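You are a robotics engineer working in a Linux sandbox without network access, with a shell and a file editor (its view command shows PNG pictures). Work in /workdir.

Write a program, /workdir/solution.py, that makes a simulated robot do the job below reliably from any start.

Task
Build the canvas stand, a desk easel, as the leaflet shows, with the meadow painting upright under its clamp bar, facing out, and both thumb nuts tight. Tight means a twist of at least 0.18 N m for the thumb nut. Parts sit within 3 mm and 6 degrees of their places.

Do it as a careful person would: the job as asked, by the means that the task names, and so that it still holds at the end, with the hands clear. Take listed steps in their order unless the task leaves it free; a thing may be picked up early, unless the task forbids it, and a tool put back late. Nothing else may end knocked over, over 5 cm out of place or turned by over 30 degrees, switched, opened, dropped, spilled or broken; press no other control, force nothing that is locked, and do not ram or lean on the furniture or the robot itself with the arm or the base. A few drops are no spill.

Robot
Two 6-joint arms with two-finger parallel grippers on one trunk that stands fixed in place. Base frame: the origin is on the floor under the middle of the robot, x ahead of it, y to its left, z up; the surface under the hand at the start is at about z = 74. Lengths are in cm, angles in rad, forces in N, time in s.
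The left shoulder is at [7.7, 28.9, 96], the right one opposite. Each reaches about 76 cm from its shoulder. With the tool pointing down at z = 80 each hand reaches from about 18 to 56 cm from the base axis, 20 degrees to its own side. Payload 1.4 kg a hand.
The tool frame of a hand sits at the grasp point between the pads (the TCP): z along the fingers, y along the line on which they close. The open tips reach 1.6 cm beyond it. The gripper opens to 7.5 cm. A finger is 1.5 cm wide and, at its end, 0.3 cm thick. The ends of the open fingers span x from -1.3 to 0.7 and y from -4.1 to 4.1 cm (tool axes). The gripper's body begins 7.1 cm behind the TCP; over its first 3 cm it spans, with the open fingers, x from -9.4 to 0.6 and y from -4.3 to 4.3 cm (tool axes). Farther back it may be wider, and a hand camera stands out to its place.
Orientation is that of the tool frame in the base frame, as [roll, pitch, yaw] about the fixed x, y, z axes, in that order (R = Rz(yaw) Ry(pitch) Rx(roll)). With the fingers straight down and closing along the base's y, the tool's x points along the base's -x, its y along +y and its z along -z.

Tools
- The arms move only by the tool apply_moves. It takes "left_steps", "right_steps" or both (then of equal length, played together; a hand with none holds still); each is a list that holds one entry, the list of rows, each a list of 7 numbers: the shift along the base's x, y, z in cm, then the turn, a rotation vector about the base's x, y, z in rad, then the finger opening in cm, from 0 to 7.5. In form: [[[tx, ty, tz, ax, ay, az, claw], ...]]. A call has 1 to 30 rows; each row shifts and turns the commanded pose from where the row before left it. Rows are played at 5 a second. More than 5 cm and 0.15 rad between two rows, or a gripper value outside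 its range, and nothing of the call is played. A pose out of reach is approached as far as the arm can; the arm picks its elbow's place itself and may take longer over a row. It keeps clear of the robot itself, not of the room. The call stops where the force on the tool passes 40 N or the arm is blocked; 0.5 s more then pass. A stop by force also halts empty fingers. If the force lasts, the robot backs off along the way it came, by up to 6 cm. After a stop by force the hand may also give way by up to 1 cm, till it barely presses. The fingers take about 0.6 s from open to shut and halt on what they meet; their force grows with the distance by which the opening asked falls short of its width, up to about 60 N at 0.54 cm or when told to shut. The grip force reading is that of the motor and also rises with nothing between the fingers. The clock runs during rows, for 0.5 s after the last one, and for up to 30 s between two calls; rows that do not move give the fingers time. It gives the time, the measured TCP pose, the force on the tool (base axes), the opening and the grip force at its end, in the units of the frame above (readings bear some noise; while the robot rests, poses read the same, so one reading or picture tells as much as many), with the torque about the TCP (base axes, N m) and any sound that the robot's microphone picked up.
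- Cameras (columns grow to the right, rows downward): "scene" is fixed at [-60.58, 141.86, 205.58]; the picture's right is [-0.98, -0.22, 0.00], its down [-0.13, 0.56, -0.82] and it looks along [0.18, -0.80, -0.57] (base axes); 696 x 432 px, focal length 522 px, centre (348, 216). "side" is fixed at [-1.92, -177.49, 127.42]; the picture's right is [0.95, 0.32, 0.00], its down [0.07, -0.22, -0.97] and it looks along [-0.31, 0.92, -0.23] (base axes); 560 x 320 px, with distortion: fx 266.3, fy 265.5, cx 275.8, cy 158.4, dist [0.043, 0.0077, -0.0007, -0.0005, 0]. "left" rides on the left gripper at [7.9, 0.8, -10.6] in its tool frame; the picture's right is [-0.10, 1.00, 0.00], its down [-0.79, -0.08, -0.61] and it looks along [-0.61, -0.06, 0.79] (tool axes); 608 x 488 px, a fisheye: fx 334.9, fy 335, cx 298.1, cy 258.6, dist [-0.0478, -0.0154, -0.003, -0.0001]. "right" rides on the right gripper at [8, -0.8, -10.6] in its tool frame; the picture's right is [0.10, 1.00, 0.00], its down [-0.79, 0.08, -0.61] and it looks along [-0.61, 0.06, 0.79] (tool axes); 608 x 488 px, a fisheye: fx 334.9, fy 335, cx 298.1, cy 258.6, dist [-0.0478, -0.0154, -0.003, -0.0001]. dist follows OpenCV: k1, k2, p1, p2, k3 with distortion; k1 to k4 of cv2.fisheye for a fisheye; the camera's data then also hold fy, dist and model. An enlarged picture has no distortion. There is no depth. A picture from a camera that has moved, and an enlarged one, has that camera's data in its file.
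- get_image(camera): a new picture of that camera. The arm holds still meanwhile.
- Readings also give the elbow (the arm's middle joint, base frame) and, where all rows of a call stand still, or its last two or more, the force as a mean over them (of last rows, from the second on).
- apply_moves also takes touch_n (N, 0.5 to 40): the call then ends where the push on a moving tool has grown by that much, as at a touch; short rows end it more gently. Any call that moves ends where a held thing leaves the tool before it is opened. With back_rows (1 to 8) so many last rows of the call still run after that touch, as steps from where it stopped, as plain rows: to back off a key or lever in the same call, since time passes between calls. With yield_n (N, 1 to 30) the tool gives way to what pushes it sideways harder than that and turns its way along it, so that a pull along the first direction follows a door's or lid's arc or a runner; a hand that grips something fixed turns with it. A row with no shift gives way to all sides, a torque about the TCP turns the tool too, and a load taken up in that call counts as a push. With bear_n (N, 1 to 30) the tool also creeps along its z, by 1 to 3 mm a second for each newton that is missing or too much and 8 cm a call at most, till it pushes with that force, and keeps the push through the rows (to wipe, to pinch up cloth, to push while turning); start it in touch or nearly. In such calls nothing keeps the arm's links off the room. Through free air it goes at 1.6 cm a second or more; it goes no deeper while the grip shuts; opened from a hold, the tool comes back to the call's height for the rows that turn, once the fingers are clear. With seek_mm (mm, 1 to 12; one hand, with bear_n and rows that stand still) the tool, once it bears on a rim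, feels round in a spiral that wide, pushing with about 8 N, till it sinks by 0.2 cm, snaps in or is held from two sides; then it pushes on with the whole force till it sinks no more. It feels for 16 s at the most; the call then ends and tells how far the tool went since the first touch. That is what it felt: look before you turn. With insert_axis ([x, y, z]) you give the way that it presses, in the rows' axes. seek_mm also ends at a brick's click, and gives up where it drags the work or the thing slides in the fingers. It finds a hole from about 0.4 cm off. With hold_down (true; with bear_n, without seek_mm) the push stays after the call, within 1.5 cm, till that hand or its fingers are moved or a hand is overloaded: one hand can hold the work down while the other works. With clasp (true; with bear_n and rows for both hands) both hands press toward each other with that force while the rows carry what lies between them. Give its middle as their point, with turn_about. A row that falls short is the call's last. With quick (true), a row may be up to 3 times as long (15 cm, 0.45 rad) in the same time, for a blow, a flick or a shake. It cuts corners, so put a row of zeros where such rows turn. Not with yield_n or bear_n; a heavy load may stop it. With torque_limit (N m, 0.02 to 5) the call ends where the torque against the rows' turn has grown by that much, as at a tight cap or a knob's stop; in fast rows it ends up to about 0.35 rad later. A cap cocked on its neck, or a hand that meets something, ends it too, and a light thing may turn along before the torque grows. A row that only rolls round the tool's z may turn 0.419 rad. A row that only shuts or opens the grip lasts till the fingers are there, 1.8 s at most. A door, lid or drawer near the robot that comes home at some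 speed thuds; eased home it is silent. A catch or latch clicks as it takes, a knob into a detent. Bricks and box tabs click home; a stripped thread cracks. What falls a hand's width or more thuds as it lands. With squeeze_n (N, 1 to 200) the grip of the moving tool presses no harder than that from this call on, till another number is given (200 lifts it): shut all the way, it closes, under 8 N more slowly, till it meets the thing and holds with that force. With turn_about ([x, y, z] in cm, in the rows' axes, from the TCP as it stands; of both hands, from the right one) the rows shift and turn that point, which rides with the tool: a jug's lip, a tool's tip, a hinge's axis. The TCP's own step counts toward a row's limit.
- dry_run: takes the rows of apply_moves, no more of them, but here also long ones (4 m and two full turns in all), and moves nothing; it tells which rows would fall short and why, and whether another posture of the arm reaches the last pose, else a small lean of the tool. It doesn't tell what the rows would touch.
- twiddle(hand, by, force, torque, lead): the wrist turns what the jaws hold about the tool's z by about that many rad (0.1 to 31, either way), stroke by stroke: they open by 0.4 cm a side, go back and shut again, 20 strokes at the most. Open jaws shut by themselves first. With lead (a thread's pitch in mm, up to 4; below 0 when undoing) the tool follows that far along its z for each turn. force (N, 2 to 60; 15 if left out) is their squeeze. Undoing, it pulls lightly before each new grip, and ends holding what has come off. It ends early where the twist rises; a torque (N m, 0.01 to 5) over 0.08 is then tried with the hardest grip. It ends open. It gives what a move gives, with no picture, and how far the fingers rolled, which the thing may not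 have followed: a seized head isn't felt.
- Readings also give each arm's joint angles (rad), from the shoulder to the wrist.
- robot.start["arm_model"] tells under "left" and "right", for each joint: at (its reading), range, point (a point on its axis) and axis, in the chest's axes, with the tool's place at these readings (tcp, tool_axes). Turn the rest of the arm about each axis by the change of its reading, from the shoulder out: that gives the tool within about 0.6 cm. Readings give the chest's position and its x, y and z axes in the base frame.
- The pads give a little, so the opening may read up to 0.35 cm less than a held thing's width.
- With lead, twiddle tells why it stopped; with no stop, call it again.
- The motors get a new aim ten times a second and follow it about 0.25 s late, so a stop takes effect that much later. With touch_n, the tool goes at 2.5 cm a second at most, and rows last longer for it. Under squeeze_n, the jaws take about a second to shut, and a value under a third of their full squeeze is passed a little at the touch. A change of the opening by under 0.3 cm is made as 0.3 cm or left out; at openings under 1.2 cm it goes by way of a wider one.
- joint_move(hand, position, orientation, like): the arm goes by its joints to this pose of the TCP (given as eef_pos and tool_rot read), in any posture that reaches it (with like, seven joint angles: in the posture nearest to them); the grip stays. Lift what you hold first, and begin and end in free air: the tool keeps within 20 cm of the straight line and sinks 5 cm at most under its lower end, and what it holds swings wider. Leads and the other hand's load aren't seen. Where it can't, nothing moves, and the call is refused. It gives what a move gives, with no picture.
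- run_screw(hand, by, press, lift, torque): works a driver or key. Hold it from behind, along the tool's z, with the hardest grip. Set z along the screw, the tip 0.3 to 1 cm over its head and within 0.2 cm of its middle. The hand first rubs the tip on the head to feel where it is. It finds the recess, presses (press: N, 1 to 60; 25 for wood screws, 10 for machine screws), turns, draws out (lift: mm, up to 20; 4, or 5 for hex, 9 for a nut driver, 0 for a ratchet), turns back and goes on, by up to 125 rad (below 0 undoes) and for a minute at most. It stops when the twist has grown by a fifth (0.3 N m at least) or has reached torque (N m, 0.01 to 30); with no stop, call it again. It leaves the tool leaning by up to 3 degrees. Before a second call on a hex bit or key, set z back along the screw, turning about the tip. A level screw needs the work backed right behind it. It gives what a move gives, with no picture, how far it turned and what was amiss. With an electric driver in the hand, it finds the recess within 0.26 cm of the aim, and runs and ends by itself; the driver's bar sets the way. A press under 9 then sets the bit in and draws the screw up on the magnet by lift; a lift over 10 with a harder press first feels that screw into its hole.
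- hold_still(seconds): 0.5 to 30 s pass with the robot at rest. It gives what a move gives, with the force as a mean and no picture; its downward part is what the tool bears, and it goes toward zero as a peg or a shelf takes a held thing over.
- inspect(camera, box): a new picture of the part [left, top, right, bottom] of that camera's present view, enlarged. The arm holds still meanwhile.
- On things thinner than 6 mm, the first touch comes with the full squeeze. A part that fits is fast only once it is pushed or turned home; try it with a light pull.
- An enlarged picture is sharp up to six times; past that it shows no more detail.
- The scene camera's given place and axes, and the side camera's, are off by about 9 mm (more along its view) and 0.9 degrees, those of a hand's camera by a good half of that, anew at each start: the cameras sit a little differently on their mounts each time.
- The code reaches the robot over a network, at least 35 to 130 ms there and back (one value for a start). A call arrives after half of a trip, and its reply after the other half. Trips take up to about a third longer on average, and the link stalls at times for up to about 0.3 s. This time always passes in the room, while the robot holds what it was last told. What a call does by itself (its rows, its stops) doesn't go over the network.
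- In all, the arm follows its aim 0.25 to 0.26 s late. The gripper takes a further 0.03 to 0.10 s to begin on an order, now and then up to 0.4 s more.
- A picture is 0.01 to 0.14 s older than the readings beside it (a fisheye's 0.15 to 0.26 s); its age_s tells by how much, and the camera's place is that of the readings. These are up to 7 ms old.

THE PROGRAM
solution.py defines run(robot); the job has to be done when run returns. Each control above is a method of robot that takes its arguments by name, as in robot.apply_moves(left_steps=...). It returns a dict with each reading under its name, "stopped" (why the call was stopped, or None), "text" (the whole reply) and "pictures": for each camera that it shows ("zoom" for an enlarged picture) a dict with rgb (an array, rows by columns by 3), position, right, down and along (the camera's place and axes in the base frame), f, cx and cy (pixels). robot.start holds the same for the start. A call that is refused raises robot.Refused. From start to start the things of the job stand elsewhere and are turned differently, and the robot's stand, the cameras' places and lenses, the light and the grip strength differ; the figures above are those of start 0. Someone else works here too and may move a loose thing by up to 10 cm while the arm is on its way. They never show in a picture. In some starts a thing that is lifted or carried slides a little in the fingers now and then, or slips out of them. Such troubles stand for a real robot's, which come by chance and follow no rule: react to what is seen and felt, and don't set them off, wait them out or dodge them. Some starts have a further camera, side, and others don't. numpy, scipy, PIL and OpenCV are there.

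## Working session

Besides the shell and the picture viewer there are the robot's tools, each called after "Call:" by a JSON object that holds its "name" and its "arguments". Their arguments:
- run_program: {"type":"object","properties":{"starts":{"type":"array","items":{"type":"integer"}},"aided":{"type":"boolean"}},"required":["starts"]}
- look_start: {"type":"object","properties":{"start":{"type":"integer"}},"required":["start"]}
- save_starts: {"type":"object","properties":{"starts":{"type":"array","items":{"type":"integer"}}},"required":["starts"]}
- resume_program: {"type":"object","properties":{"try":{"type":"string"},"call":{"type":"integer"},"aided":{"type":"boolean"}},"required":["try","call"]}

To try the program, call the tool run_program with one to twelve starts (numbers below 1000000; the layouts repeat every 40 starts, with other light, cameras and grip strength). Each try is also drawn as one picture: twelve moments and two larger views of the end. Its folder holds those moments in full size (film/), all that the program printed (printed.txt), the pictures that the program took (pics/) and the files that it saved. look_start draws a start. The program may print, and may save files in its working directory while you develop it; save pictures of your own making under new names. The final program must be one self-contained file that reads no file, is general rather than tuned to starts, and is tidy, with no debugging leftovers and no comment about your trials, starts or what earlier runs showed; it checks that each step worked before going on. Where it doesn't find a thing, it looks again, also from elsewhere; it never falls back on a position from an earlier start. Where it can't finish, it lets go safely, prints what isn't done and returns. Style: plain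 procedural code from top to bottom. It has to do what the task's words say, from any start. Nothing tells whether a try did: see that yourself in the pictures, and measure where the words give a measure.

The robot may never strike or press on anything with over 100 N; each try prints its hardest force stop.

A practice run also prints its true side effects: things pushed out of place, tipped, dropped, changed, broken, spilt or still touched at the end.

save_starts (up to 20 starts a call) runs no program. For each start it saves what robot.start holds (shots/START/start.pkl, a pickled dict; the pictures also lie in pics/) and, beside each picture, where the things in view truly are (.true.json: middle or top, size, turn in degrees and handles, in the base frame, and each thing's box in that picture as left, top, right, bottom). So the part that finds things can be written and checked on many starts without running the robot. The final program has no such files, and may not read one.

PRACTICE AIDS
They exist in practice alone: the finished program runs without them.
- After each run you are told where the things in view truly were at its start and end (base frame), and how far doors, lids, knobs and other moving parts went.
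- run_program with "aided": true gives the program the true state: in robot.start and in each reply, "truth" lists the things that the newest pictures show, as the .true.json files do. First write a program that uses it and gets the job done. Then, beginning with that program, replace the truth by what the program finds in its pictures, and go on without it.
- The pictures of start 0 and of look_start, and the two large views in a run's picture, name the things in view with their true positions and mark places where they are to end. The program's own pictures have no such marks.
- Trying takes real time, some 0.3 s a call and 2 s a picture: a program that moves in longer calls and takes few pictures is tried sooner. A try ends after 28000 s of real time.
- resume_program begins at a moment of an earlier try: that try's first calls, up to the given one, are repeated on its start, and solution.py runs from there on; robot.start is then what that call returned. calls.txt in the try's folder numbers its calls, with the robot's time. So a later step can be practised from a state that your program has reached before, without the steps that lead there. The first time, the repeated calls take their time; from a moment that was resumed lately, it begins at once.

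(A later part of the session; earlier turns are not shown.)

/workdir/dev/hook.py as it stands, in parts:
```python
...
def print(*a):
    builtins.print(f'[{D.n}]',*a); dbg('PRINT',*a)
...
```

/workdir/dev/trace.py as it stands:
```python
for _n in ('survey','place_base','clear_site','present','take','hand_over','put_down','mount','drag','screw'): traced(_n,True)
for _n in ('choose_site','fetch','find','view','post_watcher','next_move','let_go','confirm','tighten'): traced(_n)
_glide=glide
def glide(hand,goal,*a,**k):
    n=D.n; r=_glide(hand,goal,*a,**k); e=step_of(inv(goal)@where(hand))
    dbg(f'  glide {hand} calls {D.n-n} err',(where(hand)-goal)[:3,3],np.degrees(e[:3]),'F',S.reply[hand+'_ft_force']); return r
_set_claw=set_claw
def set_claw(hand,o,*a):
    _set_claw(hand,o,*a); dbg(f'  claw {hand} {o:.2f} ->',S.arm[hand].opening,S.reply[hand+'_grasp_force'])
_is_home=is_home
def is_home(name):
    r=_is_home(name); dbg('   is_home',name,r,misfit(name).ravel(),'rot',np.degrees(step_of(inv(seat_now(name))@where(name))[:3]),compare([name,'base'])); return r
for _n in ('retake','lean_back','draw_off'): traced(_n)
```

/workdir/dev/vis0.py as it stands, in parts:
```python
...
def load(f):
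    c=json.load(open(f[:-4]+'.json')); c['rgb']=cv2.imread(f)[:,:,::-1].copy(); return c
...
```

View /workdir/start0/pics/000_scene.png

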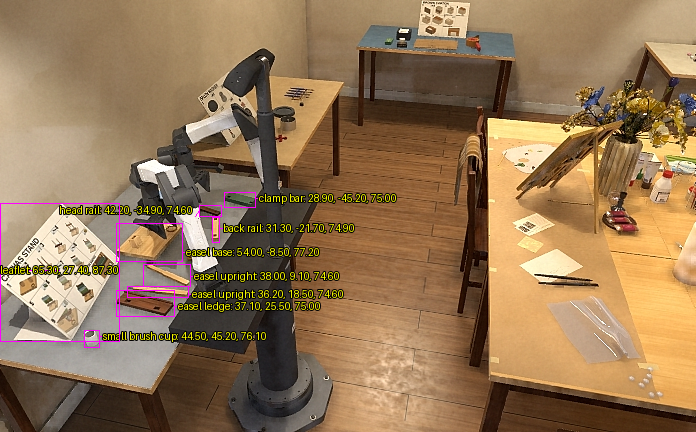

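View /workdir/tmp/m0.png

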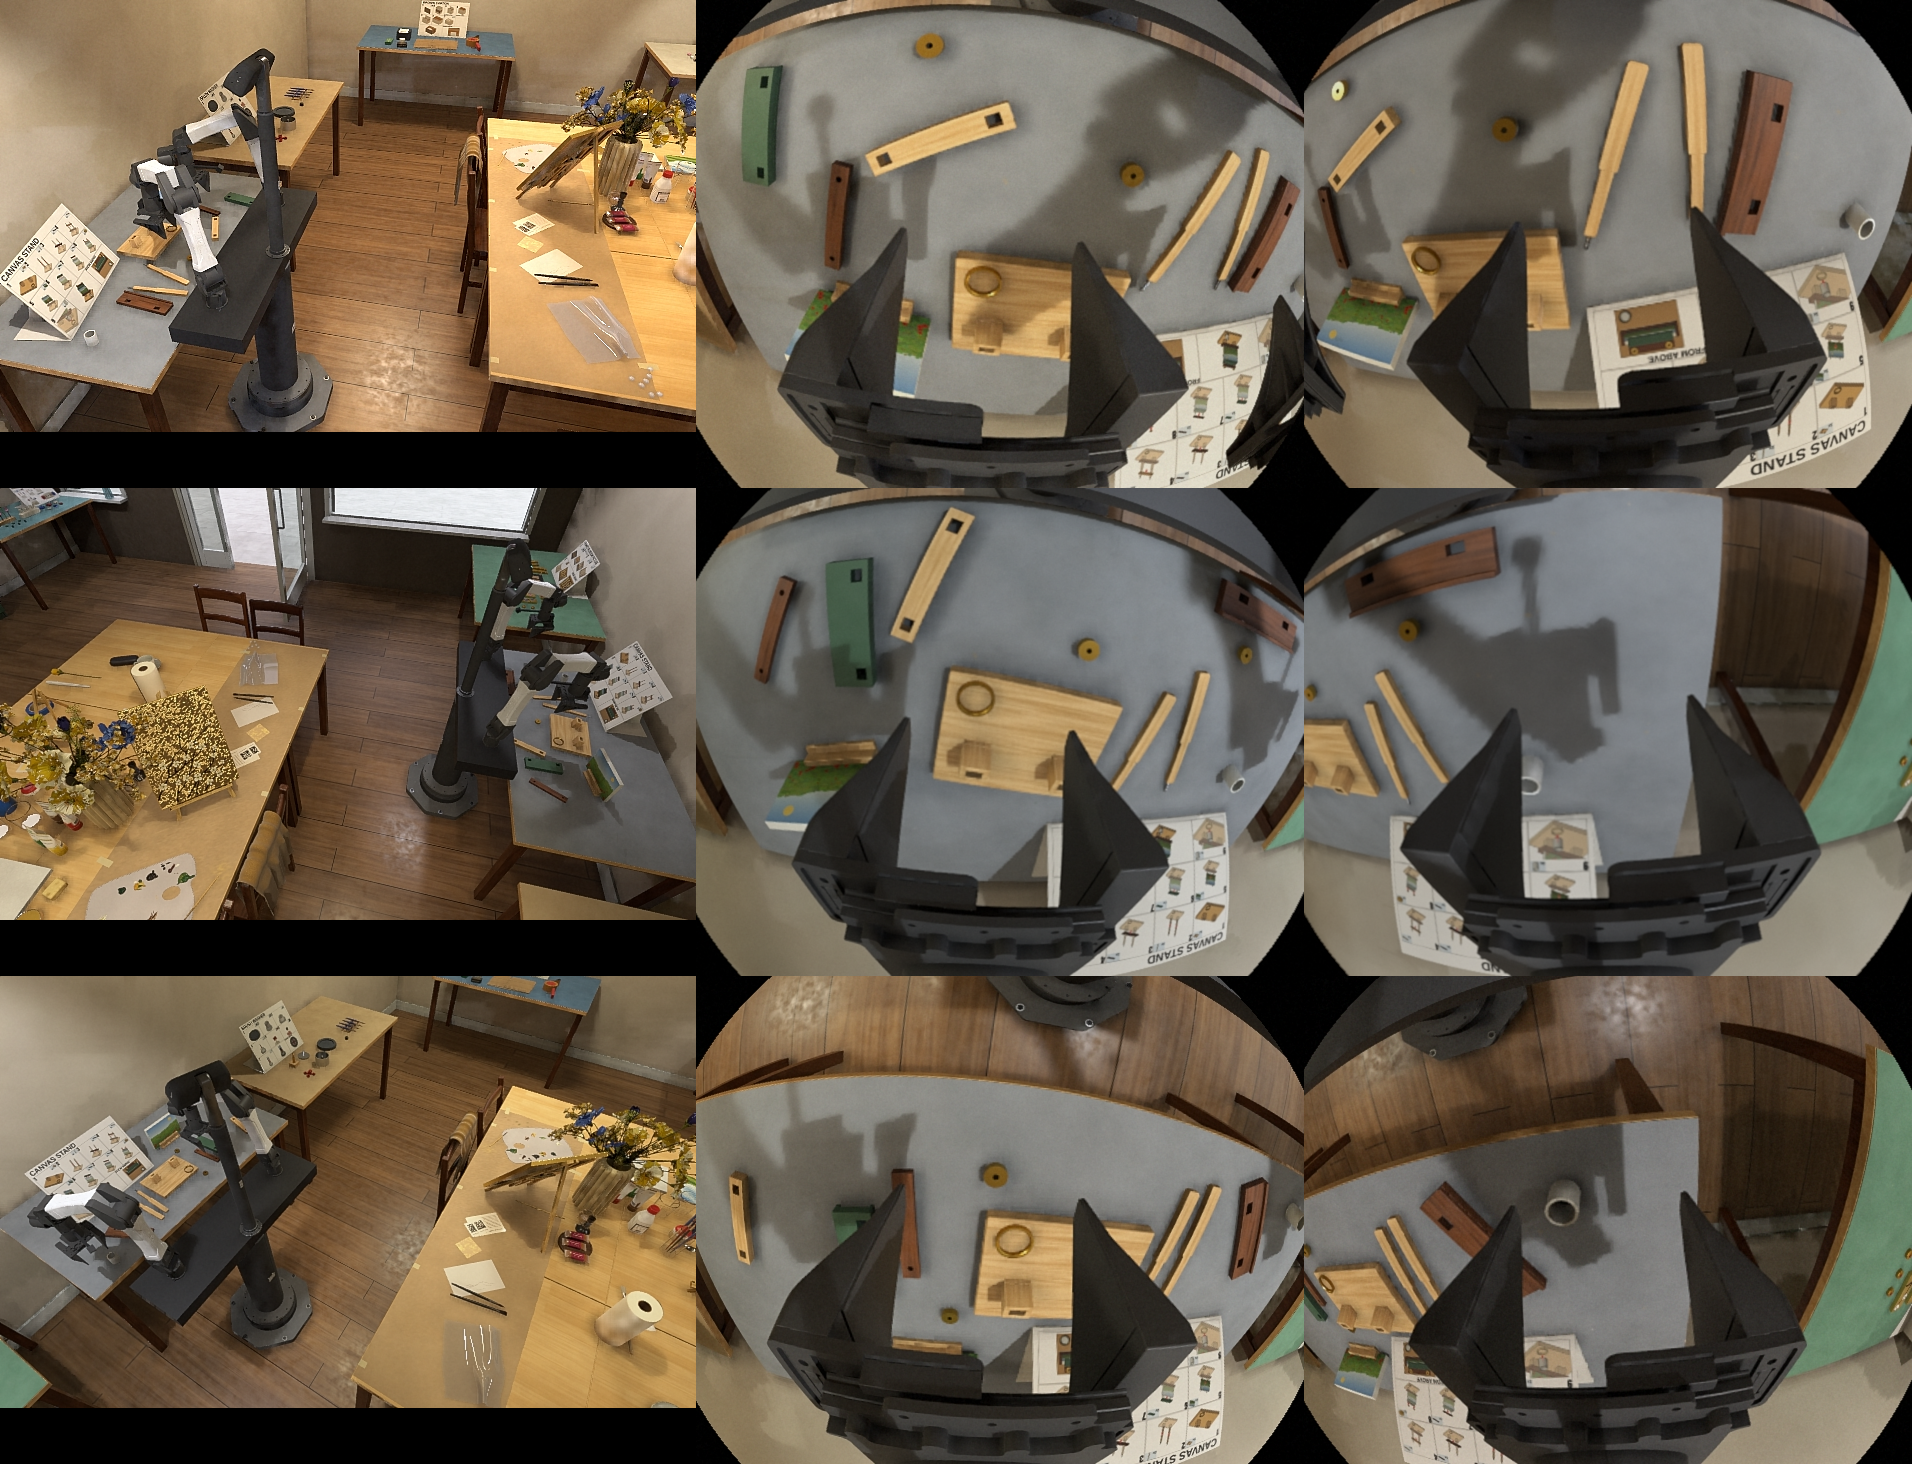

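```bash
cd /workdir && cat dev/build.sh dev/final.sh; cat dev/hook.py | head -120; head -120 runs/038_start109/dbg.txt
```

```text
#!/bin/bash
# build.sh [extra.py] [RUN CALL]
cd /workdir && cat $(LC_ALL=C ls src/[0-9]*.py) > tmp/prog.py && cat tmp/prog.py dev/hook.py dev/trace.py > solution.py
[ -n "$1" ] && [ "$1" != "-" ] && cat "$1" >> solution.py
[ -n "$2" ] && echo "RESUME=('$(basename $(ls -d runs/$2*))',$3)" >> solution.py
python3 -m py_compile solution.py
#!/bin/bash
cd /workdir && cat $(LC_ALL=C ls src/[0-9]*.py) | grep -v '^ *dbg(' > solution.py && python3 -m py_compile solution.py && wc -l solution.py


# =============================== DEV HOOK (never in the final program)
import pickle, time, os, copy, traceback, builtins
np.set_printoptions(precision=2, suppress=True, linewidth=200)
D = SimpleNamespace(n=0, log=[], truth=None, t0=time.time(), clock=0, pics=0)
TN={'easel base':'base','easel upright':'upright','easel ledge':'ledge','back rail':'back rail','clamp bar':'clamp bar','head rail':'head rail','thumb nut':'nut','small brush cup':'cup','poppy meadow painting':'painting','canvas rest':'rest','leaflet':'leaflet'}
_f=open('dbg.txt','w')
def dbg(*a):
    builtins.print(f'[{D.n:4d} {D.clock:6.1f}]',*a,file=_f,flush=True)
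def print(*a):
    builtins.print(f'[{D.n}]',*a); dbg('PRINT',*a)
class Proxy:
    def __init__(s,r): s.r=r; s.start=r.start; s.Refused=r.Refused
    def __getattr__(s,name):
        f=getattr(s.r,name)
        def call(**kw):
            if time.time()-D.t0>LIMIT: raise SystemError('dev time limit')
            rep=f(**kw); D.n+=1
            D.clock=rep.get('clock',D.clock)
            if rep.get('truth') is not None: D.truth=rep['truth']
            D.log.append((D.n,name,kw,{k:v for k,v in rep.items() if k!='pictures'}))
            if rep.get('stopped'): dbg('STOPPED',name,rep['stopped'])
            return rep
        return call
def snapshot():
    return copy.deepcopy({k:v for k,v in vars(S).items() if k not in('robot',)})
def overlay(pic,scale=1.5):
    im=cv2.resize(pic.lens['rgb'][:,:,::-1],None,fx=scale,fy=scale,interpolation=cv2.INTER_CUBIC)
    sol=scenery(S.x) if S.things else None
    for n in list(S.things):
        e=find_edges(pic,n,S.x,2,sol)
        if e is None: continue
        u=project(pic.lens,placed(relative_chain(pic,n,S.x)[0],e.points))
        good=(np.abs(e.offset)<1.3)*e.weight*np.clip(e.agree/0.15,0,1)/np.where(e.rim,1,.4)
        for p,g,r in zip((u+.5)*scale-.5,good,e.rim):
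            cv2.circle(im,(int(p[0]*16),int(p[1]*16)),int(13*scale**.5),((255,0,255) if r else (255,255,0)) if g>.5 else (0,0,255),-1,cv2.LINE_AA,4)
    return im[::-1,::-1].copy()
def box_centre(n):
    p=placed(where(n),form_of(n).skin); return (p.min(0)+p.max(0))/2
def compare(names=None):
    if not D.truth: return ''
    th=D.truth['things'] if isinstance(D.truth,dict) else D.truth
    out=[]
    for n in (names or S.things):
        c=[t for t in th if TN.get(t['name'])==KINDS[n] and 'centre' in t]
        if c and n in S.things:
            d=min((middle_of(n)-np.array(t['centre']) for t in c),key=length)
            out.append(f'{n}:({d[0]:.1f},{d[1]:.1f},{d[2]:.1f})')
    return ' '.join(out)
_absorb=absorb
def absorb(pic,*a,**k):
    t=time.time()
    os.makedirs('st',exist_ok=True)
    pickle.dump((pic.hand,pic.lens,{k_:v for k_,v in snapshot().items() if k_ not in('floor','grey_votes','reply')},a,k),open(f'st/{D.n:04d}.pkl','wb'))
    before={n:relative_chain(pic,n,S.x)[0] for n in S.things}
    sh=_absorb(pic,*a,**k)
    mv={n:length((relative_chain(pic,n,S.x)[0]@at(*form_of(n).middle)-before[n]@at(*form_of(n).middle))[:3,3]) for n in sh if n in S.things}
    dbg('absorb',pic.hand,'zoom' if pic.lens.get('model')!='fisheye' else '',' '.join(f'{n}={v:.2f}'+(f'/{mv[n]:.2f}' if n in mv else '') for n,v in sh.items()),f'{time.time()-t:.1f}s')
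    os.makedirs('ov',exist_ok=True); cv2.imwrite(f'ov/{D.n:04d}.jpg',overlay(pic),[1,85])
    return sh
_discover=discover
def discover(pic,name,*a,**k):
    r=_discover(pic,name,*a,**k); dbg('  discover',name,r,np.round(where(name)[2,:3]) if r else '',compare([name]) if name in S.things else '')
    if name in S.things: cv2.imwrite(f'ov/{D.n:04d}.jpg',overlay(pic),[1,85])
    return r
def checkpoint(tag):
    dbg('CHECKPOINT',tag,compare()); pickle.dump(snapshot(),open(f'ck_{D.n}.pkl','wb'))
def traced(name,ck=False):
    f=globals().get(name)
    if f is None: return
    def g(*a,**k):
        t=time.time(); args=' '.join(str(v) for v in a if isinstance(v,(str,int,float)))
        if ck: checkpoint(name+' '+args)
        dbg('>',name,args)
        try: r=f(*a,**k)
        except Trouble as e:
            dbg('<',name,args,'TROUBLE',e); raise
        dbg('<',name,args,r if isinstance(r,(str,float,bool,int)) else '',f'{time.time()-t:.1f}s'); return r
    globals()[name]=g
_begin=begin
def begin(robot):
    if RESUME:
        vars(S).update(pickle.load(open(f'/workdir/runs/{RESUME[0]}/ck_{RESUME[1]}.pkl','rb'))); D.n=RESUME[1]
        robot.start=pickle.load(open(f'/workdir/runs/{RESUME[0]}/start.pkl','rb')); S.robot=robot
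    else: _begin(robot)
    pickle.dump(robot.start,open('start.pkl','wb'))
_run=run
def run(robot):
    try: _run(Proxy(robot))
    except Exception:
        dbg(traceback.format_exc()); raise
    finally:
        checkpoint('end'); pickle.dump(D.log,open('log.pkl','wb')); builtins.print('calls',D.n,'clock',D.clock,'real',round(time.time()-D.t0))
RESUME=None
LIMIT=6000
[   0    0.0] CHECKPOINT survey  
[   0    0.0] > survey 
[   5   10.0] absorb left   0.0s
[   5   10.0]   discover leaflet True [-0.  0.  1.] 
[   5   10.0]   discover base True [ 0. -0.  1.] base:(1.5,2.7,-0.0)
[   5   10.0]   discover painting True [-0.  0.  1.] painting:(2.6,3.6,-0.0)
[   5   10.0]   discover ledge True [-0. -0.  1.] ledge:(-0.4,2.1,0.0)
[   5   10.0]   discover clamp bar True [0. 0. 1.] clamp bar:(3.5,2.6,-0.0)
[   5   10.0]   discover upright 1 True [-0. -1. -0.] upright 1:(0.4,2.4,-0.0)
[   5   10.0]   discover upright 2 True [-0. -1. -0.] upright 2:(0.1,2.2,-0.0)
[   5   10.0]   discover back rail True [ 0. -0.  1.] back rail:(2.6,1.7,-0.0)
[   5   10.0]   discover head rail True [-0. -0.  1.] head rail:(3.3,1.9,-0.0)
[   5   10.0]   discover cup False  
[   5   10.0]   discover nut 1 True [ 0. -0.  1.] nut 1:(2.0,1.5,-0.0)
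[   5   10.0]   discover nut 2 True [0. 0. 1.] nut 2:(0.6,1.5,-0.0)
[   7   17.3] absorb left  leaflet=0.46/2.05 base=0.92/1.55 painting=0.85/1.71 rest=0.72/1.76 ledge=0.96/1.56 clamp bar=0.64/1.49 upright 1=0.59/1.61 upright 2=0.93/1.61 back rail=0.97/1.45 head rail=0.96/1.47 nut 1=0.89/1.44 nut 2=0.78/1.48 2.0s
[   7   17.3]   discover leaflet False  
[   7   17.3]   discover cup True [0. 0. 1.] cup:(0.9,2.0,-0.0)
[   9   21.8] absorb left  leaflet=0.17/0.45 base=0.89/0.56 painting=0.80/0.67 rest=0.83/0.69 ledge=0.89/0.39 clamp bar=0.82/0.79 upright 1=0.90/0.46 upright 2=0.93/0.45 back rail=0.93/0.70 head rail=0.79/0.80 nut 1=0.86/0.65 nut 2=0.83/0.49 cup=0.77/0.34 1.1s
[   9   21.8]   discover leaflet False  
[  11   27.2] absorb left  leaflet=0.81/0.27 base=0.84/0.55 painting=0.74/0.61 rest=0.70/0.65 clamp bar=0.92/0.76 upright 1=0.87/0.48 back rail=0.95/0.65 head rail=0.96/0.73 nut 1=0.80/0.60 nut 2=0.79/0.50 0.5s
[  13   31.2] absorb left  leaflet=0.50/0.12 base=0.86/0.14 painting=0.87/0.16 rest=0.76/0.13 ledge=0.95/0.14 clamp bar=0.96/0.13 upright 1=0.90/0.14 upright 2=0.58/0.14 back rail=0.90/0.13 head rail=0.97/0.13 nut 1=0.86/0.11 nut 2=0.77/0.11 0.5s
[  15   35.1] absorb left  leaflet=0.53/0.46 base=0.85/0.41 painting=0.94/0.51 rest=0.76/0.54 ledge=0.98/0.32 upright 1=0.83/0.38 upright 2=0.85/0.35 nut 2=0.80/0.34 cup=0.80/0.43 0.3s
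[  17   39.9] absorb left  leaflet=0.41/0.43 base=0.86/0.33 painting=0.92/0.39 rest=0.80/0.39 ledge=0.95/0.34 clamp bar=0.88/0.35 upright 1=0.81/0.33 upright 2=0.95/0.32 back rail=0.97/0.29 head rail=0.91/0.31 nut 1=0.88/0.27 nut 2=0.78/0.27 1.3s
[  20   48.1] absorb right  leaflet=0.80/4.50 base=0.87/2.22 painting=0.88/2.71 rest=0.60/2.70 ledge=0.87/3.38 clamp bar=0.97/1.73 upright 1=0.90/2.82 upright 2=0.89/2.95 back rail=0.97/1.06 head rail=0.97/1.11 nut 1=0.80/1.23 nut 2=0.85/2.24 2.9s
[  22   52.1] absorb right  leaflet=0.75/1.40 base=0.87/1.80 painting=0.94/1.96 rest=0.64/2.09 ledge=0.93/1.85 clamp bar=0.96/2.18 upright 1=0.90/1.81 upright 2=0.93/1.83 back rail=0.94/1.94 head rail=0.97/2.08 nut 1=0.80/1.93 nut 2=0.90/1.85 cup=0.37/1.81 4.1s
[  24   56.5] absorb right  leaflet=0.57/0.36 base=0.84/0.37 painting=0.87/0.41 rest=0.76/0.39 ledge=0.90/0.35 clamp bar=0.97/0.39 upright 1=0.87/0.35 upright 2=0.68/0.35 back rail=0.97/0.38 head rail=0.97/0.39 nut 1=0.85/0.38 nut 2=0.69/0.37 cup=0.47/0.36 0.4s
[  26   61.1] absorb right  leaflet=0.51/0.54 base=0.74/0.42 painting=0.96/0.46 rest=0.61/0.46 ledge=0.93/0.45 clamp bar=0.88/0.42 upright 1=0.93/0.44 upright 2=0.93/0.44 back rail=0.76/0.39 nut 1=0.46/0.39 nut 2=0.81/0.38 cup=0.49/0.53 0.3s
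[  28   65.1] absorb right  leaflet=0.79/0.22 base=0.84/0.18 painting=0.89/0.20 rest=0.76/0.20 ledge=0.97/0.20 clamp bar=0.93/0.20 upright 1=0.83/0.19 upright 2=0.91/0.19 back rail=0.92/0.18 nut 1=0.81/0.18 nut 2=0.80/0.18 cup=0.52/0.21 0.6s
[  30   69.0] absorb right  leaflet=0.83/0.33 base=0.79/0.27 painting=0.80/0.31 rest=0.73/0.32 clamp bar=0.97/0.30 upright 1=0.54/0.28 upright 2=0.67/0.28 back rail=0.69/0.25 head rail=0.96/0.27 nut 1=0.78/0.23 0.2s
[  32   73.8] absorb right  leaflet=0.81/0.37 base=0.84/0.31 painting=0.87/0.33 rest=0.85/0.33 ledge=0.91/0.33 clamp bar=0.95/0.28 upright 1=0.93/0.32 upright 2=0.96/0.32 back rail=0.97/0.27 nut 1=0.81/0.27 nut 2=0.90/0.29 1.1s
[  32   73.8] < survey   90.5s
[  32   73.8] CHECKPOINT place_base  base:(1.2,0.8,0.1) painting:(1.4,0.8,-0.0) ledge:(1.0,1.0,0.0) clamp bar:(1.2,0.6,-0.0) upright 1:(0.9,0.9,-0.0) upright 2:(0.9,0.9,-0.0) back rail:(1.1,0.6,-0.0) head rail:(1.1,0.6,-0.0) nut 1:(1.1,0.6,-0.0) nut 2:(1.0,0.9,-0.0) cup:(1.0,1.1,-0.0)
[  32   73.8] > place_base 
[  32   73.8] > find base
[  32   73.8] < find base  0.0s
[  32   73.8] > find upright 1
[  32   73.8] < find upright 1  0.0s
[  32   73.8] > find upright 2
[  32   73.8] < find upright 2  0.0s
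[  32   73.8] > find ledge
[  32   73.8] < find ledge  0.0s
[  32   73.8] > find back rail
[  32   73.8] < find back rail  0.0s
[  32   73.8] > find painting
[  32   73.8] < find painting  0.0s
[  32   73.8] > find clamp bar
[  32   73.8] < find clamp bar  0.0s
[  32   73.8] > find head rail
[  32   73.8] < find head rail  0.0s
[  32   73.8] > find nut 1
[  32   73.8] < find nut 1  0.0s
[  32   73.8] > find nut 2
[  32   73.8] < find nut 2  0.0s
[  32   73.8] > find cup
[  32   73.8] < find cup  0.0s
[  32   73.8] > choose_site 
[  32   73.8] < choose_site   25.6s
[  32   73.8] CHECKPOINT clear_site  base:(1.2,0.8,0.1) painting:(1.4,0.8,-0.0) ledge:(1.0,1.0,0.0) clamp bar:(1.2,0.6,-0.0) upright 1:(0.9,0.9,-0.0) upright 2:(0.9,0.9,-0.0) back rail:(1.1,0.6,-0.0) head rail:(1.1,0.6,-0.0) nut 1:(1.1,0.6,-0.0) nut 2:(1.0,0.9,-0.0) cup:(1.0,1.1,-0.0)
[  32   73.8] > clear_site 
[  32   73.8] > find upright 1
[  32   73.8] < find upright 1  0.0s
[  32   73.8] > find upright 2
[  32   73.8] < find upright 2  0.0s
[  32   73.8] > find ledge
[  32   73.8] < find ledge  0.0s
[  32   73.8] > find back rail
[  32   73.8] < find back rail  0.0s
[  32   73.8] > find painting
[  32   73.8] < find painting  0.0s
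[  32   73.8] > find clamp bar
[  32   73.8] < find clamp bar  0.0s
[  32   73.8] > find head rail
[  32   73.8] < find head rail  0.0s
[  32   73.8] > find nut 1
[  32   73.8] < find nut 1  0.0s
[  32   73.8] > find nut 2
[  32   73.8] < find nut 2  0.0s
[  32   73.8] > find cup
[  32   73.8] < find cup  0.0s
[  32   73.8] CHECKPOINT take right back rail base:(1.2,0.8,0.1) painting:(1.4,0.8,-0.0) ledge:(1.0,1.0,0.0) clamp bar:(1.2,0.6,-0.0) upright 1:(0.9,0.9,-0.0) upright 2:(0.9,0.9,-0.0) back rail:(1.1,0.6,-0.0) head rail:(1.1,0.6,-0.0) nut 1:(1.1,0.6,-0.0) nut 2:(1.0,0.9,-0.0) cup:(1.0,1.1,-0.0)
[  32   73.8] > take right back rail
[  33   85.0]   claw right 4.50 -> 4.49 0.1
[  35   88.8] absorb right  leaflet=0.00/0.22 base=0.74/0.22 clamp bar=0.88/0.20 upright 1=0.64/0.24 back rail=0.97/0.22 head rail=0.96/0.21 nut 1=0.75/0.23 1.3s
[  37   91.6]   glide right calls 2 err [-0.03 -0.05 -0.13] [ 0.13 -0.04  0.11] F [1.5, 0.0, -0.8]
[  38   91.6] absorb right  base=0.63/0.26 clamp bar=0.74/0.16 back rail=0.93/0.16 head rail=0.95/0.12 nut 1=0.82/0.18 0.4s
[  40   93.9]   glide right calls 2 err [0.04 0.07 0.01] [-0.31  0.18  0.16] F [-0.4, 0.3, 1.5]
[  41   94.8]   claw right 0.00 -> 2.58 54.8
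[  42   96.2]   glide right calls 1 err [ 0.01  0.   -0.26] [0.09 0.23 0.02] F [0.3, 0.3, -1.5]
[  43   96.2] absorb right  base=0.78/0.10 clamp bar=0.91/0.10 upright 1=0.40/0.12 head rail=0.97/0.10 nut 1=0.79/0.10 back rail=0.91/0.24 1.3s
[  43   96.2] < take right back rail  19.6s
[  43   96.2] CHECKPOINT put_down back rail base:(1.2,0.8,0.1) painting:(1.4,0.8,-0.0) rest:(1.3,0.8,-0.0) ledge:(1.0,1.0,0.0) clamp bar:(1.3,0.6,-0.0) upright 1:(1.0,0.9,-0.0) upright 2:(0.9,0.9,-0.0) back rail:(1.1,0.6,0.0) head rail:(1.2,0.6,-0.0) nut 1:(1.1,0.6,-0.0) nut 2:(1.0,0.9,-0.0) cup:(1.0,1.2,-0.0)
[  43   96.2] > put_down back rail
[  45  100.8] absorb right  clamp bar=0.95/0.27 head rail=0.85/0.22 back rail=0.96/0.01 0.2s
[  47  104.6]   glide right calls 2 err [ 0.   -0.08  0.04] [-0.15 -0.16  0.18] F [-0.4, 0.6, 0.3]
[  48  104.6] absorb right  clamp bar=0.94/0.07 back rail=0.96/0.00 head rail=0.94/0.05 0.1s
[  49  105.8]   glide right calls 1 err [-0.01  0.1   0.07] [ 0.34  0.01 -0.09] F [-3.4, 1.0, 7.2]
[  49  105.8] > let_go back rail table
[  50  106.8]   claw right 3.88 -> 3.88 0.2
[  51  109.1]   glide right calls 1 err [ 0.27 -0.14 -0.16] [-0.47 -0.18  0.03] F [0.9, -0.3, -1.4]
[  52  109.1] absorb right  clamp bar=0.95/0.12 head rail=0.85/0.11 back rail=0.97/0.23 0.1s
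[  52  109.1] < let_go back rail table  3.3s
[  52  109.1] < put_down back rail  16.3s
[  52  109.1] > find upright 1
[  52  109.1] < find upright 1  0.0s
[  52  109.1] > find upright 2
[  52  109.1] < find upright 2  0.0s
[  52  109.1] > find ledge
[  52  109.1] < find ledge  0.0s
[  52  109.1] > find back rail
[  52  109.1] < find back rail  0.0s
[  52  109.1] > find painting
[  52  109.1] < find painting  0.0s
[  52  109.1] > find clamp bar
[  52  109.1] < find clamp bar  0.0s
[  52  109.1] > find head rail
[  52  109.1] < find head rail  0.0s
[  52  109.1] > find nut 1
[  52  109.1] < find nut 1  0.0s
[  52  109.1] > find nut 2
```

```bash
cd /workdir && cp solution.py tmp/final_041.py && grep -nE "mount|let_go|insert|sink" runs/038_start109/dbg.txt | head -30; python3 - <<'E'
import pickle
log=pickle.load(open('runs/038_start109/log.pkl','rb'))
import numpy as np
for n,name,kw,rep in log:
    if 150<=n<=226 and name=='apply_moves':
        h='left' if 'left_steps' in kw else 'right'
        rows=np.array(kw[h+'_steps'][0])
        print(n,h,len(rows),rows[:,:3].sum(0).round(2),rows[-1,6],{k:v for k,v in kw.items() if 'steps' not in k},rep[h+'_eef_pos'],rep[h+'_ft_force'],rep['stopped'])
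E
```

```text
98:[  49  105.8] > let_go back rail table
102:[  52  109.1] < let_go back rail table  3.3s
141:[  69  140.8] > let_go nut 1 table
145:[  72  144.1] < let_go nut 1 table  4.1s
192:[  89  173.4] > let_go base table
196:[  92  176.7] < let_go base table  4.6s
218:[ 108  206.8] > let_go base table
222:[ 111  210.1] < let_go base table  4.8s
250:[ 111  210.1] CHECKPOINT mount upright 1 base:(1.1,0.8,0.0) painting:(1.5,0.8,-0.0) rest:(1.4,0.8,-0.0) ledge:(1.1,1.0,-0.0) clamp bar:(1.3,0.7,-0.0) upright 1:(1.0,1.0,-0.0) upright 2:(1.0,1.0,-0.0) back rail:(1.2,0.5,0.0) head rail:(1.2,0.7,-0.0) nut 1:(1.3,0.4,-0.0) nut 2:(1.0,0.9,-0.0) cup:(1.1,1.2,0.0)
251:[ 111  210.1] > mount upright 1
304:[ 154  283.4]    sink 3.64 lag 0.04 push -0.6 [-0.03 -0.01  3.68] [0.1, -0.1, -0.3]
305:[ 155  284.5]    sink 3.24 lag 0.05 push 0.8 [-0.07 -0.07  3.29] [1.4, -0.5, 1.4]
306:[ 156  285.7]    sink 2.84 lag 0.08 push 0.0 [-0.06 -0.08  2.92] [-0.4, 0.4, 0.3]
307:[ 157  286.8]    sink 1.84 lag 0.08 push 1.1 [-0.12 -0.13  1.92] [-0.5, 0.8, 1.4]
308:[ 158  287.9]    sink 0.84 lag 0.12 push 2.0 [-0.08 -0.05  0.96] [-1.2, 0.9, 2.2]
309:[ 159  289.1]    sink 0.35 lag 0.13 push 0.8 [-0.03 -0.06  0.48] [-0.6, -0.1, 1.0]
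310:[ 160  290.2]    sink -0.05 lag 0.29 push 9.7 [-0.03 -0.06  0.24] [-0.7, -1.2, 10.0]
313:[ 163  291.2]    after sink [-0.01 -0.01  0.08]
314:[ 163  291.2] > let_go upright 1 base
318:[ 166  295.8] < let_go upright 1 base  5.1s
319:[ 166  295.8] < mount upright 1  121.9s
322:[ 166  295.8] CHECKPOINT mount upright 2 base:(1.2,0.8,0.1) painting:(1.4,0.9,-0.0) rest:(1.3,0.9,-0.0) ledge:(1.0,1.0,-0.0) clamp bar:(1.3,0.7,-0.0) upright 1:(1.2,0.9,-0.1) upright 2:(0.9,1.0,-0.0) back rail:(1.3,0.6,-0.0) head rail:(1.2,0.7,-0.0) nut 1:(1.4,0.5,-0.0) nut 2:(1.0,0.9,-0.0) cup:(1.0,1.2,-0.0)
323:[ 166  295.8] > mount upright 2
375:[ 209  372.5]    sink 3.74 lag 0.2 push 1.3 [-0.01 -0.21  3.95] [-0.6, 0.3, 1.0]
376:[ 210  373.7]    sink 3.34 lag 0.1 push 0.6 [-0.02  0.01  3.44] [0.1, -0.3, 0.4]
377:[ 211  374.8]    sink 2.94 lag 0.17 push 0.3 [-0.08 -0.06  3.11] [-0.6, 0.2, 0.0]
378:[ 212  376.0]    sink 2.54 lag 0.16 push 1.7 [-0.08  0.01  2.7 ] [-0.1, 0.6, 1.5]
379:[ 213  377.1]    sink 1.54 lag 0.12 push 1.7 [-0.07 -0.06  1.67] [-0.4, 0.4, 1.4]
380:[ 214  378.2]    sink 0.54 lag 0.16 push 0.7 [-0.   -0.04  0.71] [-0.5, -0.3, 0.4]
381:[ 215  379.4]    sink 0.14 lag 0.16 push 1.5 [-0.03 -0.02  0.3 ] [-0.1, 1.1, 1.3]
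151 right 2 [ 0.16  0.03 -0.35] 0.0 {} [39.87, -17.05, 96.65] [-0.3, 0.8, 1.3] None
152 right 2 [ 0.06 -0.05 -0.2 ] 0.0 {} [39.92, -16.98, 96.49] [-1.6, -0.3, 0.7] None
153 right 2 [ 0.01 -0.06 -0.18] 0.0 {} [39.95, -17.09, 96.22] [0.3, 0.6, 0.4] None
154 right 3 [ 0.13 -0.02 -0.38] 0.0 {'touch_n': 14} [40.14, -17.07, 95.95] [0.1, -0.1, -0.3] None
155 right 3 [ 0.04  0.01 -0.4 ] 0.0 {'touch_n': 14} [40.14, -17.11, 95.48] [1.4, -0.5, 1.4] None
156 right 3 [ 0.07  0.01 -0.39] 0.0 {'touch_n': 14} [40.21, -17.09, 95.12] [-0.4, 0.4, 0.3] None
157 right 3 [ 0.18  0.02 -0.98] 0.0 {'touch_n': 14} [40.42, -17.14, 94.12] [-0.5, 0.8, 1.4] None
158 right 3 [ 0.18  0.02 -0.98] 0.0 {'touch_n': 14} [40.62, -17.1, 93.21] [-1.2, 0.9, 2.2] None
159 right 3 [ 0.09  0.01 -0.48] 0.0 {'touch_n': 14} [40.64, -17.07, 92.74] [-0.6, -0.1, 1.0] None
160 right 3 [ 0.07  0.01 -0.39] 0.0 {'touch_n': 14} [40.65, -17.04, 92.49] [-0.7, -1.2, 10.0] None
161 right 2 [-0.01 -0.04  0.24] 0.0 {} [40.67, -17.04, 92.53] [-4.2, -1.0, 2.7] None
164 right 1 [0. 0. 0.] 2.4200000000000004 {'squeeze_n': 200} [40.87, -16.93, 92.54] [-2.4, -0.4, -0.2] None
165 right 9 [-0.73 -1.59  4.68] 2.4200000000000004 {} [40.33, -18.57, 97.09] [-0.7, 0.1, -1.9] None
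167 left 1 [0. 0. 0.] 3.8 {'squeeze_n': 200} [44.0, -7.11, 86.52] [2.5, -0.8, -0.3] None
168 left 26 [-1.25 30.   -6.22] 3.8 {} [42.77, 22.83, 80.23] [2.5, -0.9, -0.1] None
170 left 4 [ 1.33  0.22 -4.03] 3.8 {} [43.99, 23.14, 76.33] [-1.1, 0.6, 1.2] None
171 left 2 [ 0.03 -0.14 -0.14] 3.8 {} [44.1, 23.03, 76.28] [-0.6, 0.7, 1.9] None
172 left 2 [-0.13  0.   -0.12] 3.8 {} [43.98, 22.97, 76.19] [0.3, -0.1, 1.3] None
174 left 2 [ 0.23 -0.14 -0.76] 3.8 {} [44.07, 22.95, 75.37] [-3.2, 0.0, 0.1] None
175 left 2 [ 0.14 -0.02  0.05] 3.8 {} [44.42, 22.91, 75.4] [0.7, -0.7, 0.4] None
176 left 2 [-0.18  0.01 -0.01] 3.8 {} [44.18, 22.86, 75.31] [-1.5, 0.6, -0.2] None
177 left 1 [0. 0. 0.] 0.0 {'squeeze_n': 200} [44.21, 22.85, 75.3] [1.2, -0.5, 1.0] None
178 left 4 [-0.    0.    4.49] 0.0 {} [44.21, 22.78, 79.74] [0.7, 0.4, -1.7] None
180 right 23 [-17.62 -21.92   8.66] 2.4200000000000004 {} [22.72, -40.51, 105.81] [-1.2, -0.9, -1.1] None
181 left 26 [ -0.13 -38.55  25.42] 0.0 {} [44.06, -15.6, 104.79] [-0.9, 0.6, -1.6] None
183 right 1 [0. 0. 0.] 3.2 {'squeeze_n': 200} [22.61, -40.51, 105.86] [0.8, -0.6, 1.4] None
184 right 17 [13.72 15.39  6.58] 3.2 {} [36.13, -25.04, 112.54] [-0.4, 0.7, 0.9] None
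186 right 9 [ 3.39  0.98 -2.45] 3.2 {} [39.49, -24.05, 109.98] [-1.5, -0.4, 1.7] None
188 right 2 [ 0.57  0.32 -0.3 ] 3.2 {} [40.12, -23.85, 109.51] [-1.7, -0.5, -0.5] None
189 right 2 [0.01 0.09 0.16] 3.2 {} [40.15, -23.78, 109.64] [-0.7, -0.5, -1.2] None
190 right 1 [0. 0. 0.] 0.0 {'squeeze_n': 200} [40.2, -23.79, 109.69] [2.6, -1.1, 1.3] None
191 left 1 [0. 0. 0.] 3.67 {'squeeze_n': 200} [44.14, -15.58, 104.91] [0.3, 0.4, 0.1] None
192 left 9 [-2.26  4.33  1.08] 3.67 {} [41.93, -11.36, 106.06] [0.2, -0.4, -1.6] None
194 left 26 [-20.52  50.27  -0.96] 3.67 {} [21.46, 39.12, 105.37] [1.2, 0.5, -0.1] None
195 right 21 [ -3.12  19.02 -12.04] 0.0 {} [37.03, -4.63, 97.69] [0.5, 0.5, 0.6] None
197 left 1 [0. 0. 0.] 7.5 {'squeeze_n': 200} [21.37, 39.06, 105.32] [-0.4, 0.6, -1.2] None
198 left 21 [ 17.24 -35.45 -21.31] 7.5 {} [38.48, 3.53, 84.08] [0.3, 0.1, 1.9] None
200 right 9 [ 0.31 -0.15 -1.74] 0.0 {} [37.29, -4.86, 95.95] [-0.2, -0.3, 0.8] None
203 left 1 [0. 0. 0.] 7.5 {'squeeze_n': 200} [38.47, 3.52, 84.08] [-0.4, 0.5, 0.1] None
204 left 17 [ 6.9  -1.11  1.98] 7.5 {} [45.44, 2.36, 86.02] [2.8, -0.9, 0.5] None
207 right 2 [ 0.11  0.09 -0.31] 0.0 {} [37.36, -4.78, 95.71] [-0.2, 0.0, 0.4] None
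208 right 2 [ 0.06  0.08 -0.22] 0.0 {} [37.46, -4.78, 95.38] [-1.3, -2.0, -0.5] None
209 right 3 [ 0.02  0.02 -0.4 ] 0.0 {'touch_n': 14} [37.58, -4.73, 95.13] [-0.6, 0.3, 1.0] None
210 right 3 [-0.02 -0.01 -0.41] 0.0 {'touch_n': 14} [37.53, -4.75, 94.69] [0.1, -0.3, 0.4] None
211 right 3 [ 0.07  0.01 -0.39] 0.0 {'touch_n': 14} [37.65, -4.82, 94.32] [-0.6, 0.2, 0.0] None
212 right 3 [ 0.07  0.01 -0.39] 0.0 {'touch_n': 14} [37.68, -4.76, 93.99] [-0.1, 0.6, 1.5] None
213 right 3 [ 0.18  0.02 -0.99] 0.0 {'touch_n': 14} [37.9, -4.74, 92.92] [-0.4, 0.4, 1.4] None
214 right 3 [ 0.18  0.02 -0.99] 0.0 {'touch_n': 14} [38.05, -4.73, 91.95] [-0.5, -0.3, 0.4] None
215 right 3 [ 0.07  0.01 -0.39] 0.0 {'touch_n': 14} [38.14, -4.7, 91.61] [-0.1, 1.1, 1.3] None
216 right 3 [ 0.07  0.01 -0.39] 0.0 {'touch_n': 14} [38.18, -4.69, 91.27] [-1.8, -1.2, 5.9] None
217 right 2 [ 0.04  0.01 -0.24] 0.0 {'touch_n': 14} [38.27, -4.7, 91.22] [-5.5, -2.7, 10.7] None
218 right 2 [ 0.02 -0.03  0.36] 0.0 {} [38.24, -4.68, 91.32] [-2.1, 0.8, 1.8] None
221 right 1 [0. 0. 0.] 2.6300000000000003 {'squeeze_n': 200} [38.24, -4.65, 91.34] [-1.0, -1.6, 1.0] None
222 right 9 [-2.61 -0.24  4.25] 2.6300000000000003 {} [35.68, -4.75, 95.37] [0.4, 0.0, -1.6] None
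224 left 1 [0. 0. 0.] 7.0 {'squeeze_n': 200} [45.34, 2.35, 85.93] [0.9, 0.6, 0.1] None
225 left 16 [-6.58 32.77 -6.19] 7.0 {} [38.75, 34.89, 79.81] [2.6, 1.2, -1.0] None
```

```bash
cd /workdir && cat > solution.py <<'E'
import numpy as np

def show(robot, tag, r):
    p = robot.get_image(camera="left")
    t = p.get("truth") or []
    t = t["things"] if isinstance(t, dict) else t
    print("==", tag, r["stopped"], r["right_eef_pos"], r["right_ft_force"])
    print([l for l in r["text"].split("\n") if not l.startswith(("left_", "right_", "chest", "clock"))][:6])
    for k in t:
        if k["name"] in ("easel upright", "easel base"):
            print("   ", k["name"], k.get("centre"))

def run(robot):
    axis = np.array([0.174, 0.02, -0.985])
    still = [[0, 0, 0, 0, 0, 0, 0]]
    show(robot, "start", robot.apply_moves(right_steps=[still]))
    for f in (15, 30):
        show(robot, f"press {f}", robot.apply_moves(right_steps=[still * 20], bear_n=f, insert_axis=list(axis)))
    show(robot, "pull", robot.apply_moves(right_steps=[[[*map(float, -0.25 * axis), 0, 0, 0, 0]] * 9], touch_n=15))
E
echo ok
```

```text
ok
```

Call:
{"name": "resume_program", "arguments": {"try": "038_start109", "call": 163, "aided": true}}

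```text
start 109: the program ran to its end; ended at 304 s after 8 calls; force stops 0; side effects: ez upright1 is still touched; picture: runs/042_start109/film.png
truly, at the start (base frame, cm): easel base middle [56.1, 0.4, 77.2], turned -94.0 degrees; easel upright middle [53.8, 17.7, 74.6], turned -87.0 degrees; easel upright middle [50.4, 22.7, 74.6], turned -91.0 degrees; easel ledge middle [49.8, 31.6, 75.0], turned 161.0 degrees; back rail middle [43.2, -18.5, 74.9], turned -15.0 degrees; clamp bar middle [57.9, -31.1, 75.0], turned 109.0 degrees; head rail middle [45.8, -31.3, 74.6], turned -69.0 degrees; poppy meadow painting middle [73.9, -12.6, 81.3], turned -114.0 degrees; small brush cup middle [62.6, 43.0, 76.1], turned 57.0 degrees; thumb nut middle [38.6, 13.1, 74.7], turned 148.0 degrees; thumb nut middle [40.3, -9.3, 74.7], turned 160.0 degrees
truly, at the end (base frame, cm): easel base middle [44.3, -10.7, 77.2], turned 97.0 degrees; easel upright middle [40.9, -16.9, 88.3], turned -83.0 degrees; easel upright middle [50.4, 22.7, 74.6], turned -91.0 degrees; easel ledge middle [49.8, 31.6, 75.0], turned 161.0 degrees; back rail middle [36.8, -36.6, 74.9], turned -90.0 degrees; clamp bar middle [57.9, -31.1, 75.0], turned 109.0 degrees; head rail middle [45.8, -31.3, 74.6], turned -69.0 degrees; poppy meadow painting middle [73.9, -12.6, 81.3], turned -114.0 degrees; small brush cup middle [62.6, 43.0, 76.1], turned 57.0 degrees; thumb nut middle [38.6, 13.1, 74.7], turned 148.0 degrees; thumb nut middle [38.9, -51.8, 74.7], turned -109.0 degrees; canvas rest middle [73.9, -12.6, 75.4], turned -114.0 degrees
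== start None [40.69, -17.02, 92.56] [-4.6, -0.7, 1.9]
["right joints allow a turn about the tool's z of: [3.665, -0.524]"]
    easel base [44.4, -10.7, 77.2]
    easel upright [40.9, -17.1, 88.1]
    easel upright [50.4, 22.7, 74.6]
== press 15 None [40.58, -16.96, 92.39] [-5.4, -3.7, 14.6]
["right joints allow a turn about the tool's z of: [3.665, -0.524]"]
    easel base [44.4, -10.7, 77.2]
    easel upright [40.9, -17.1, 88.0]
    easel upright [50.4, 22.7, 74.6]
== press 30 None [40.47, -16.88, 91.83] [-8.1, -7.3, 29.1]
["right joints allow a turn about the tool's z of: [3.665, -0.524]"]
    easel base [44.4, -10.7, 77.2]
    easel upright [40.9, -17.0, 88.0]
    easel upright [50.4, 22.7, 74.6]
== pull None [40.6, -16.8, 92.87] [-2.2, 0.0, 0.5]
["right joints allow a turn about the tool's z of: [3.665, -0.524]"]
    easel base [44.3, -10.7, 77.2]
    easel upright [40.9, -16.9, 88.3]
    easel upright [50.4, 22.7, 74.6]
```

```bash
cd /workdir && cp tmp/final_041.py solution.py && cmp solution.py runs/041_start160/solution.py && echo RESTORED
```

```text
RESTORED
```

```bash
cd /workdir && cmp solution.py runs/041_start160/solution.py && cmp solution.py runs/041_start187/solution.py && python3 -m py_compile solution.py && echo "tested file is in place"
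```

```text
tested file is in place
```

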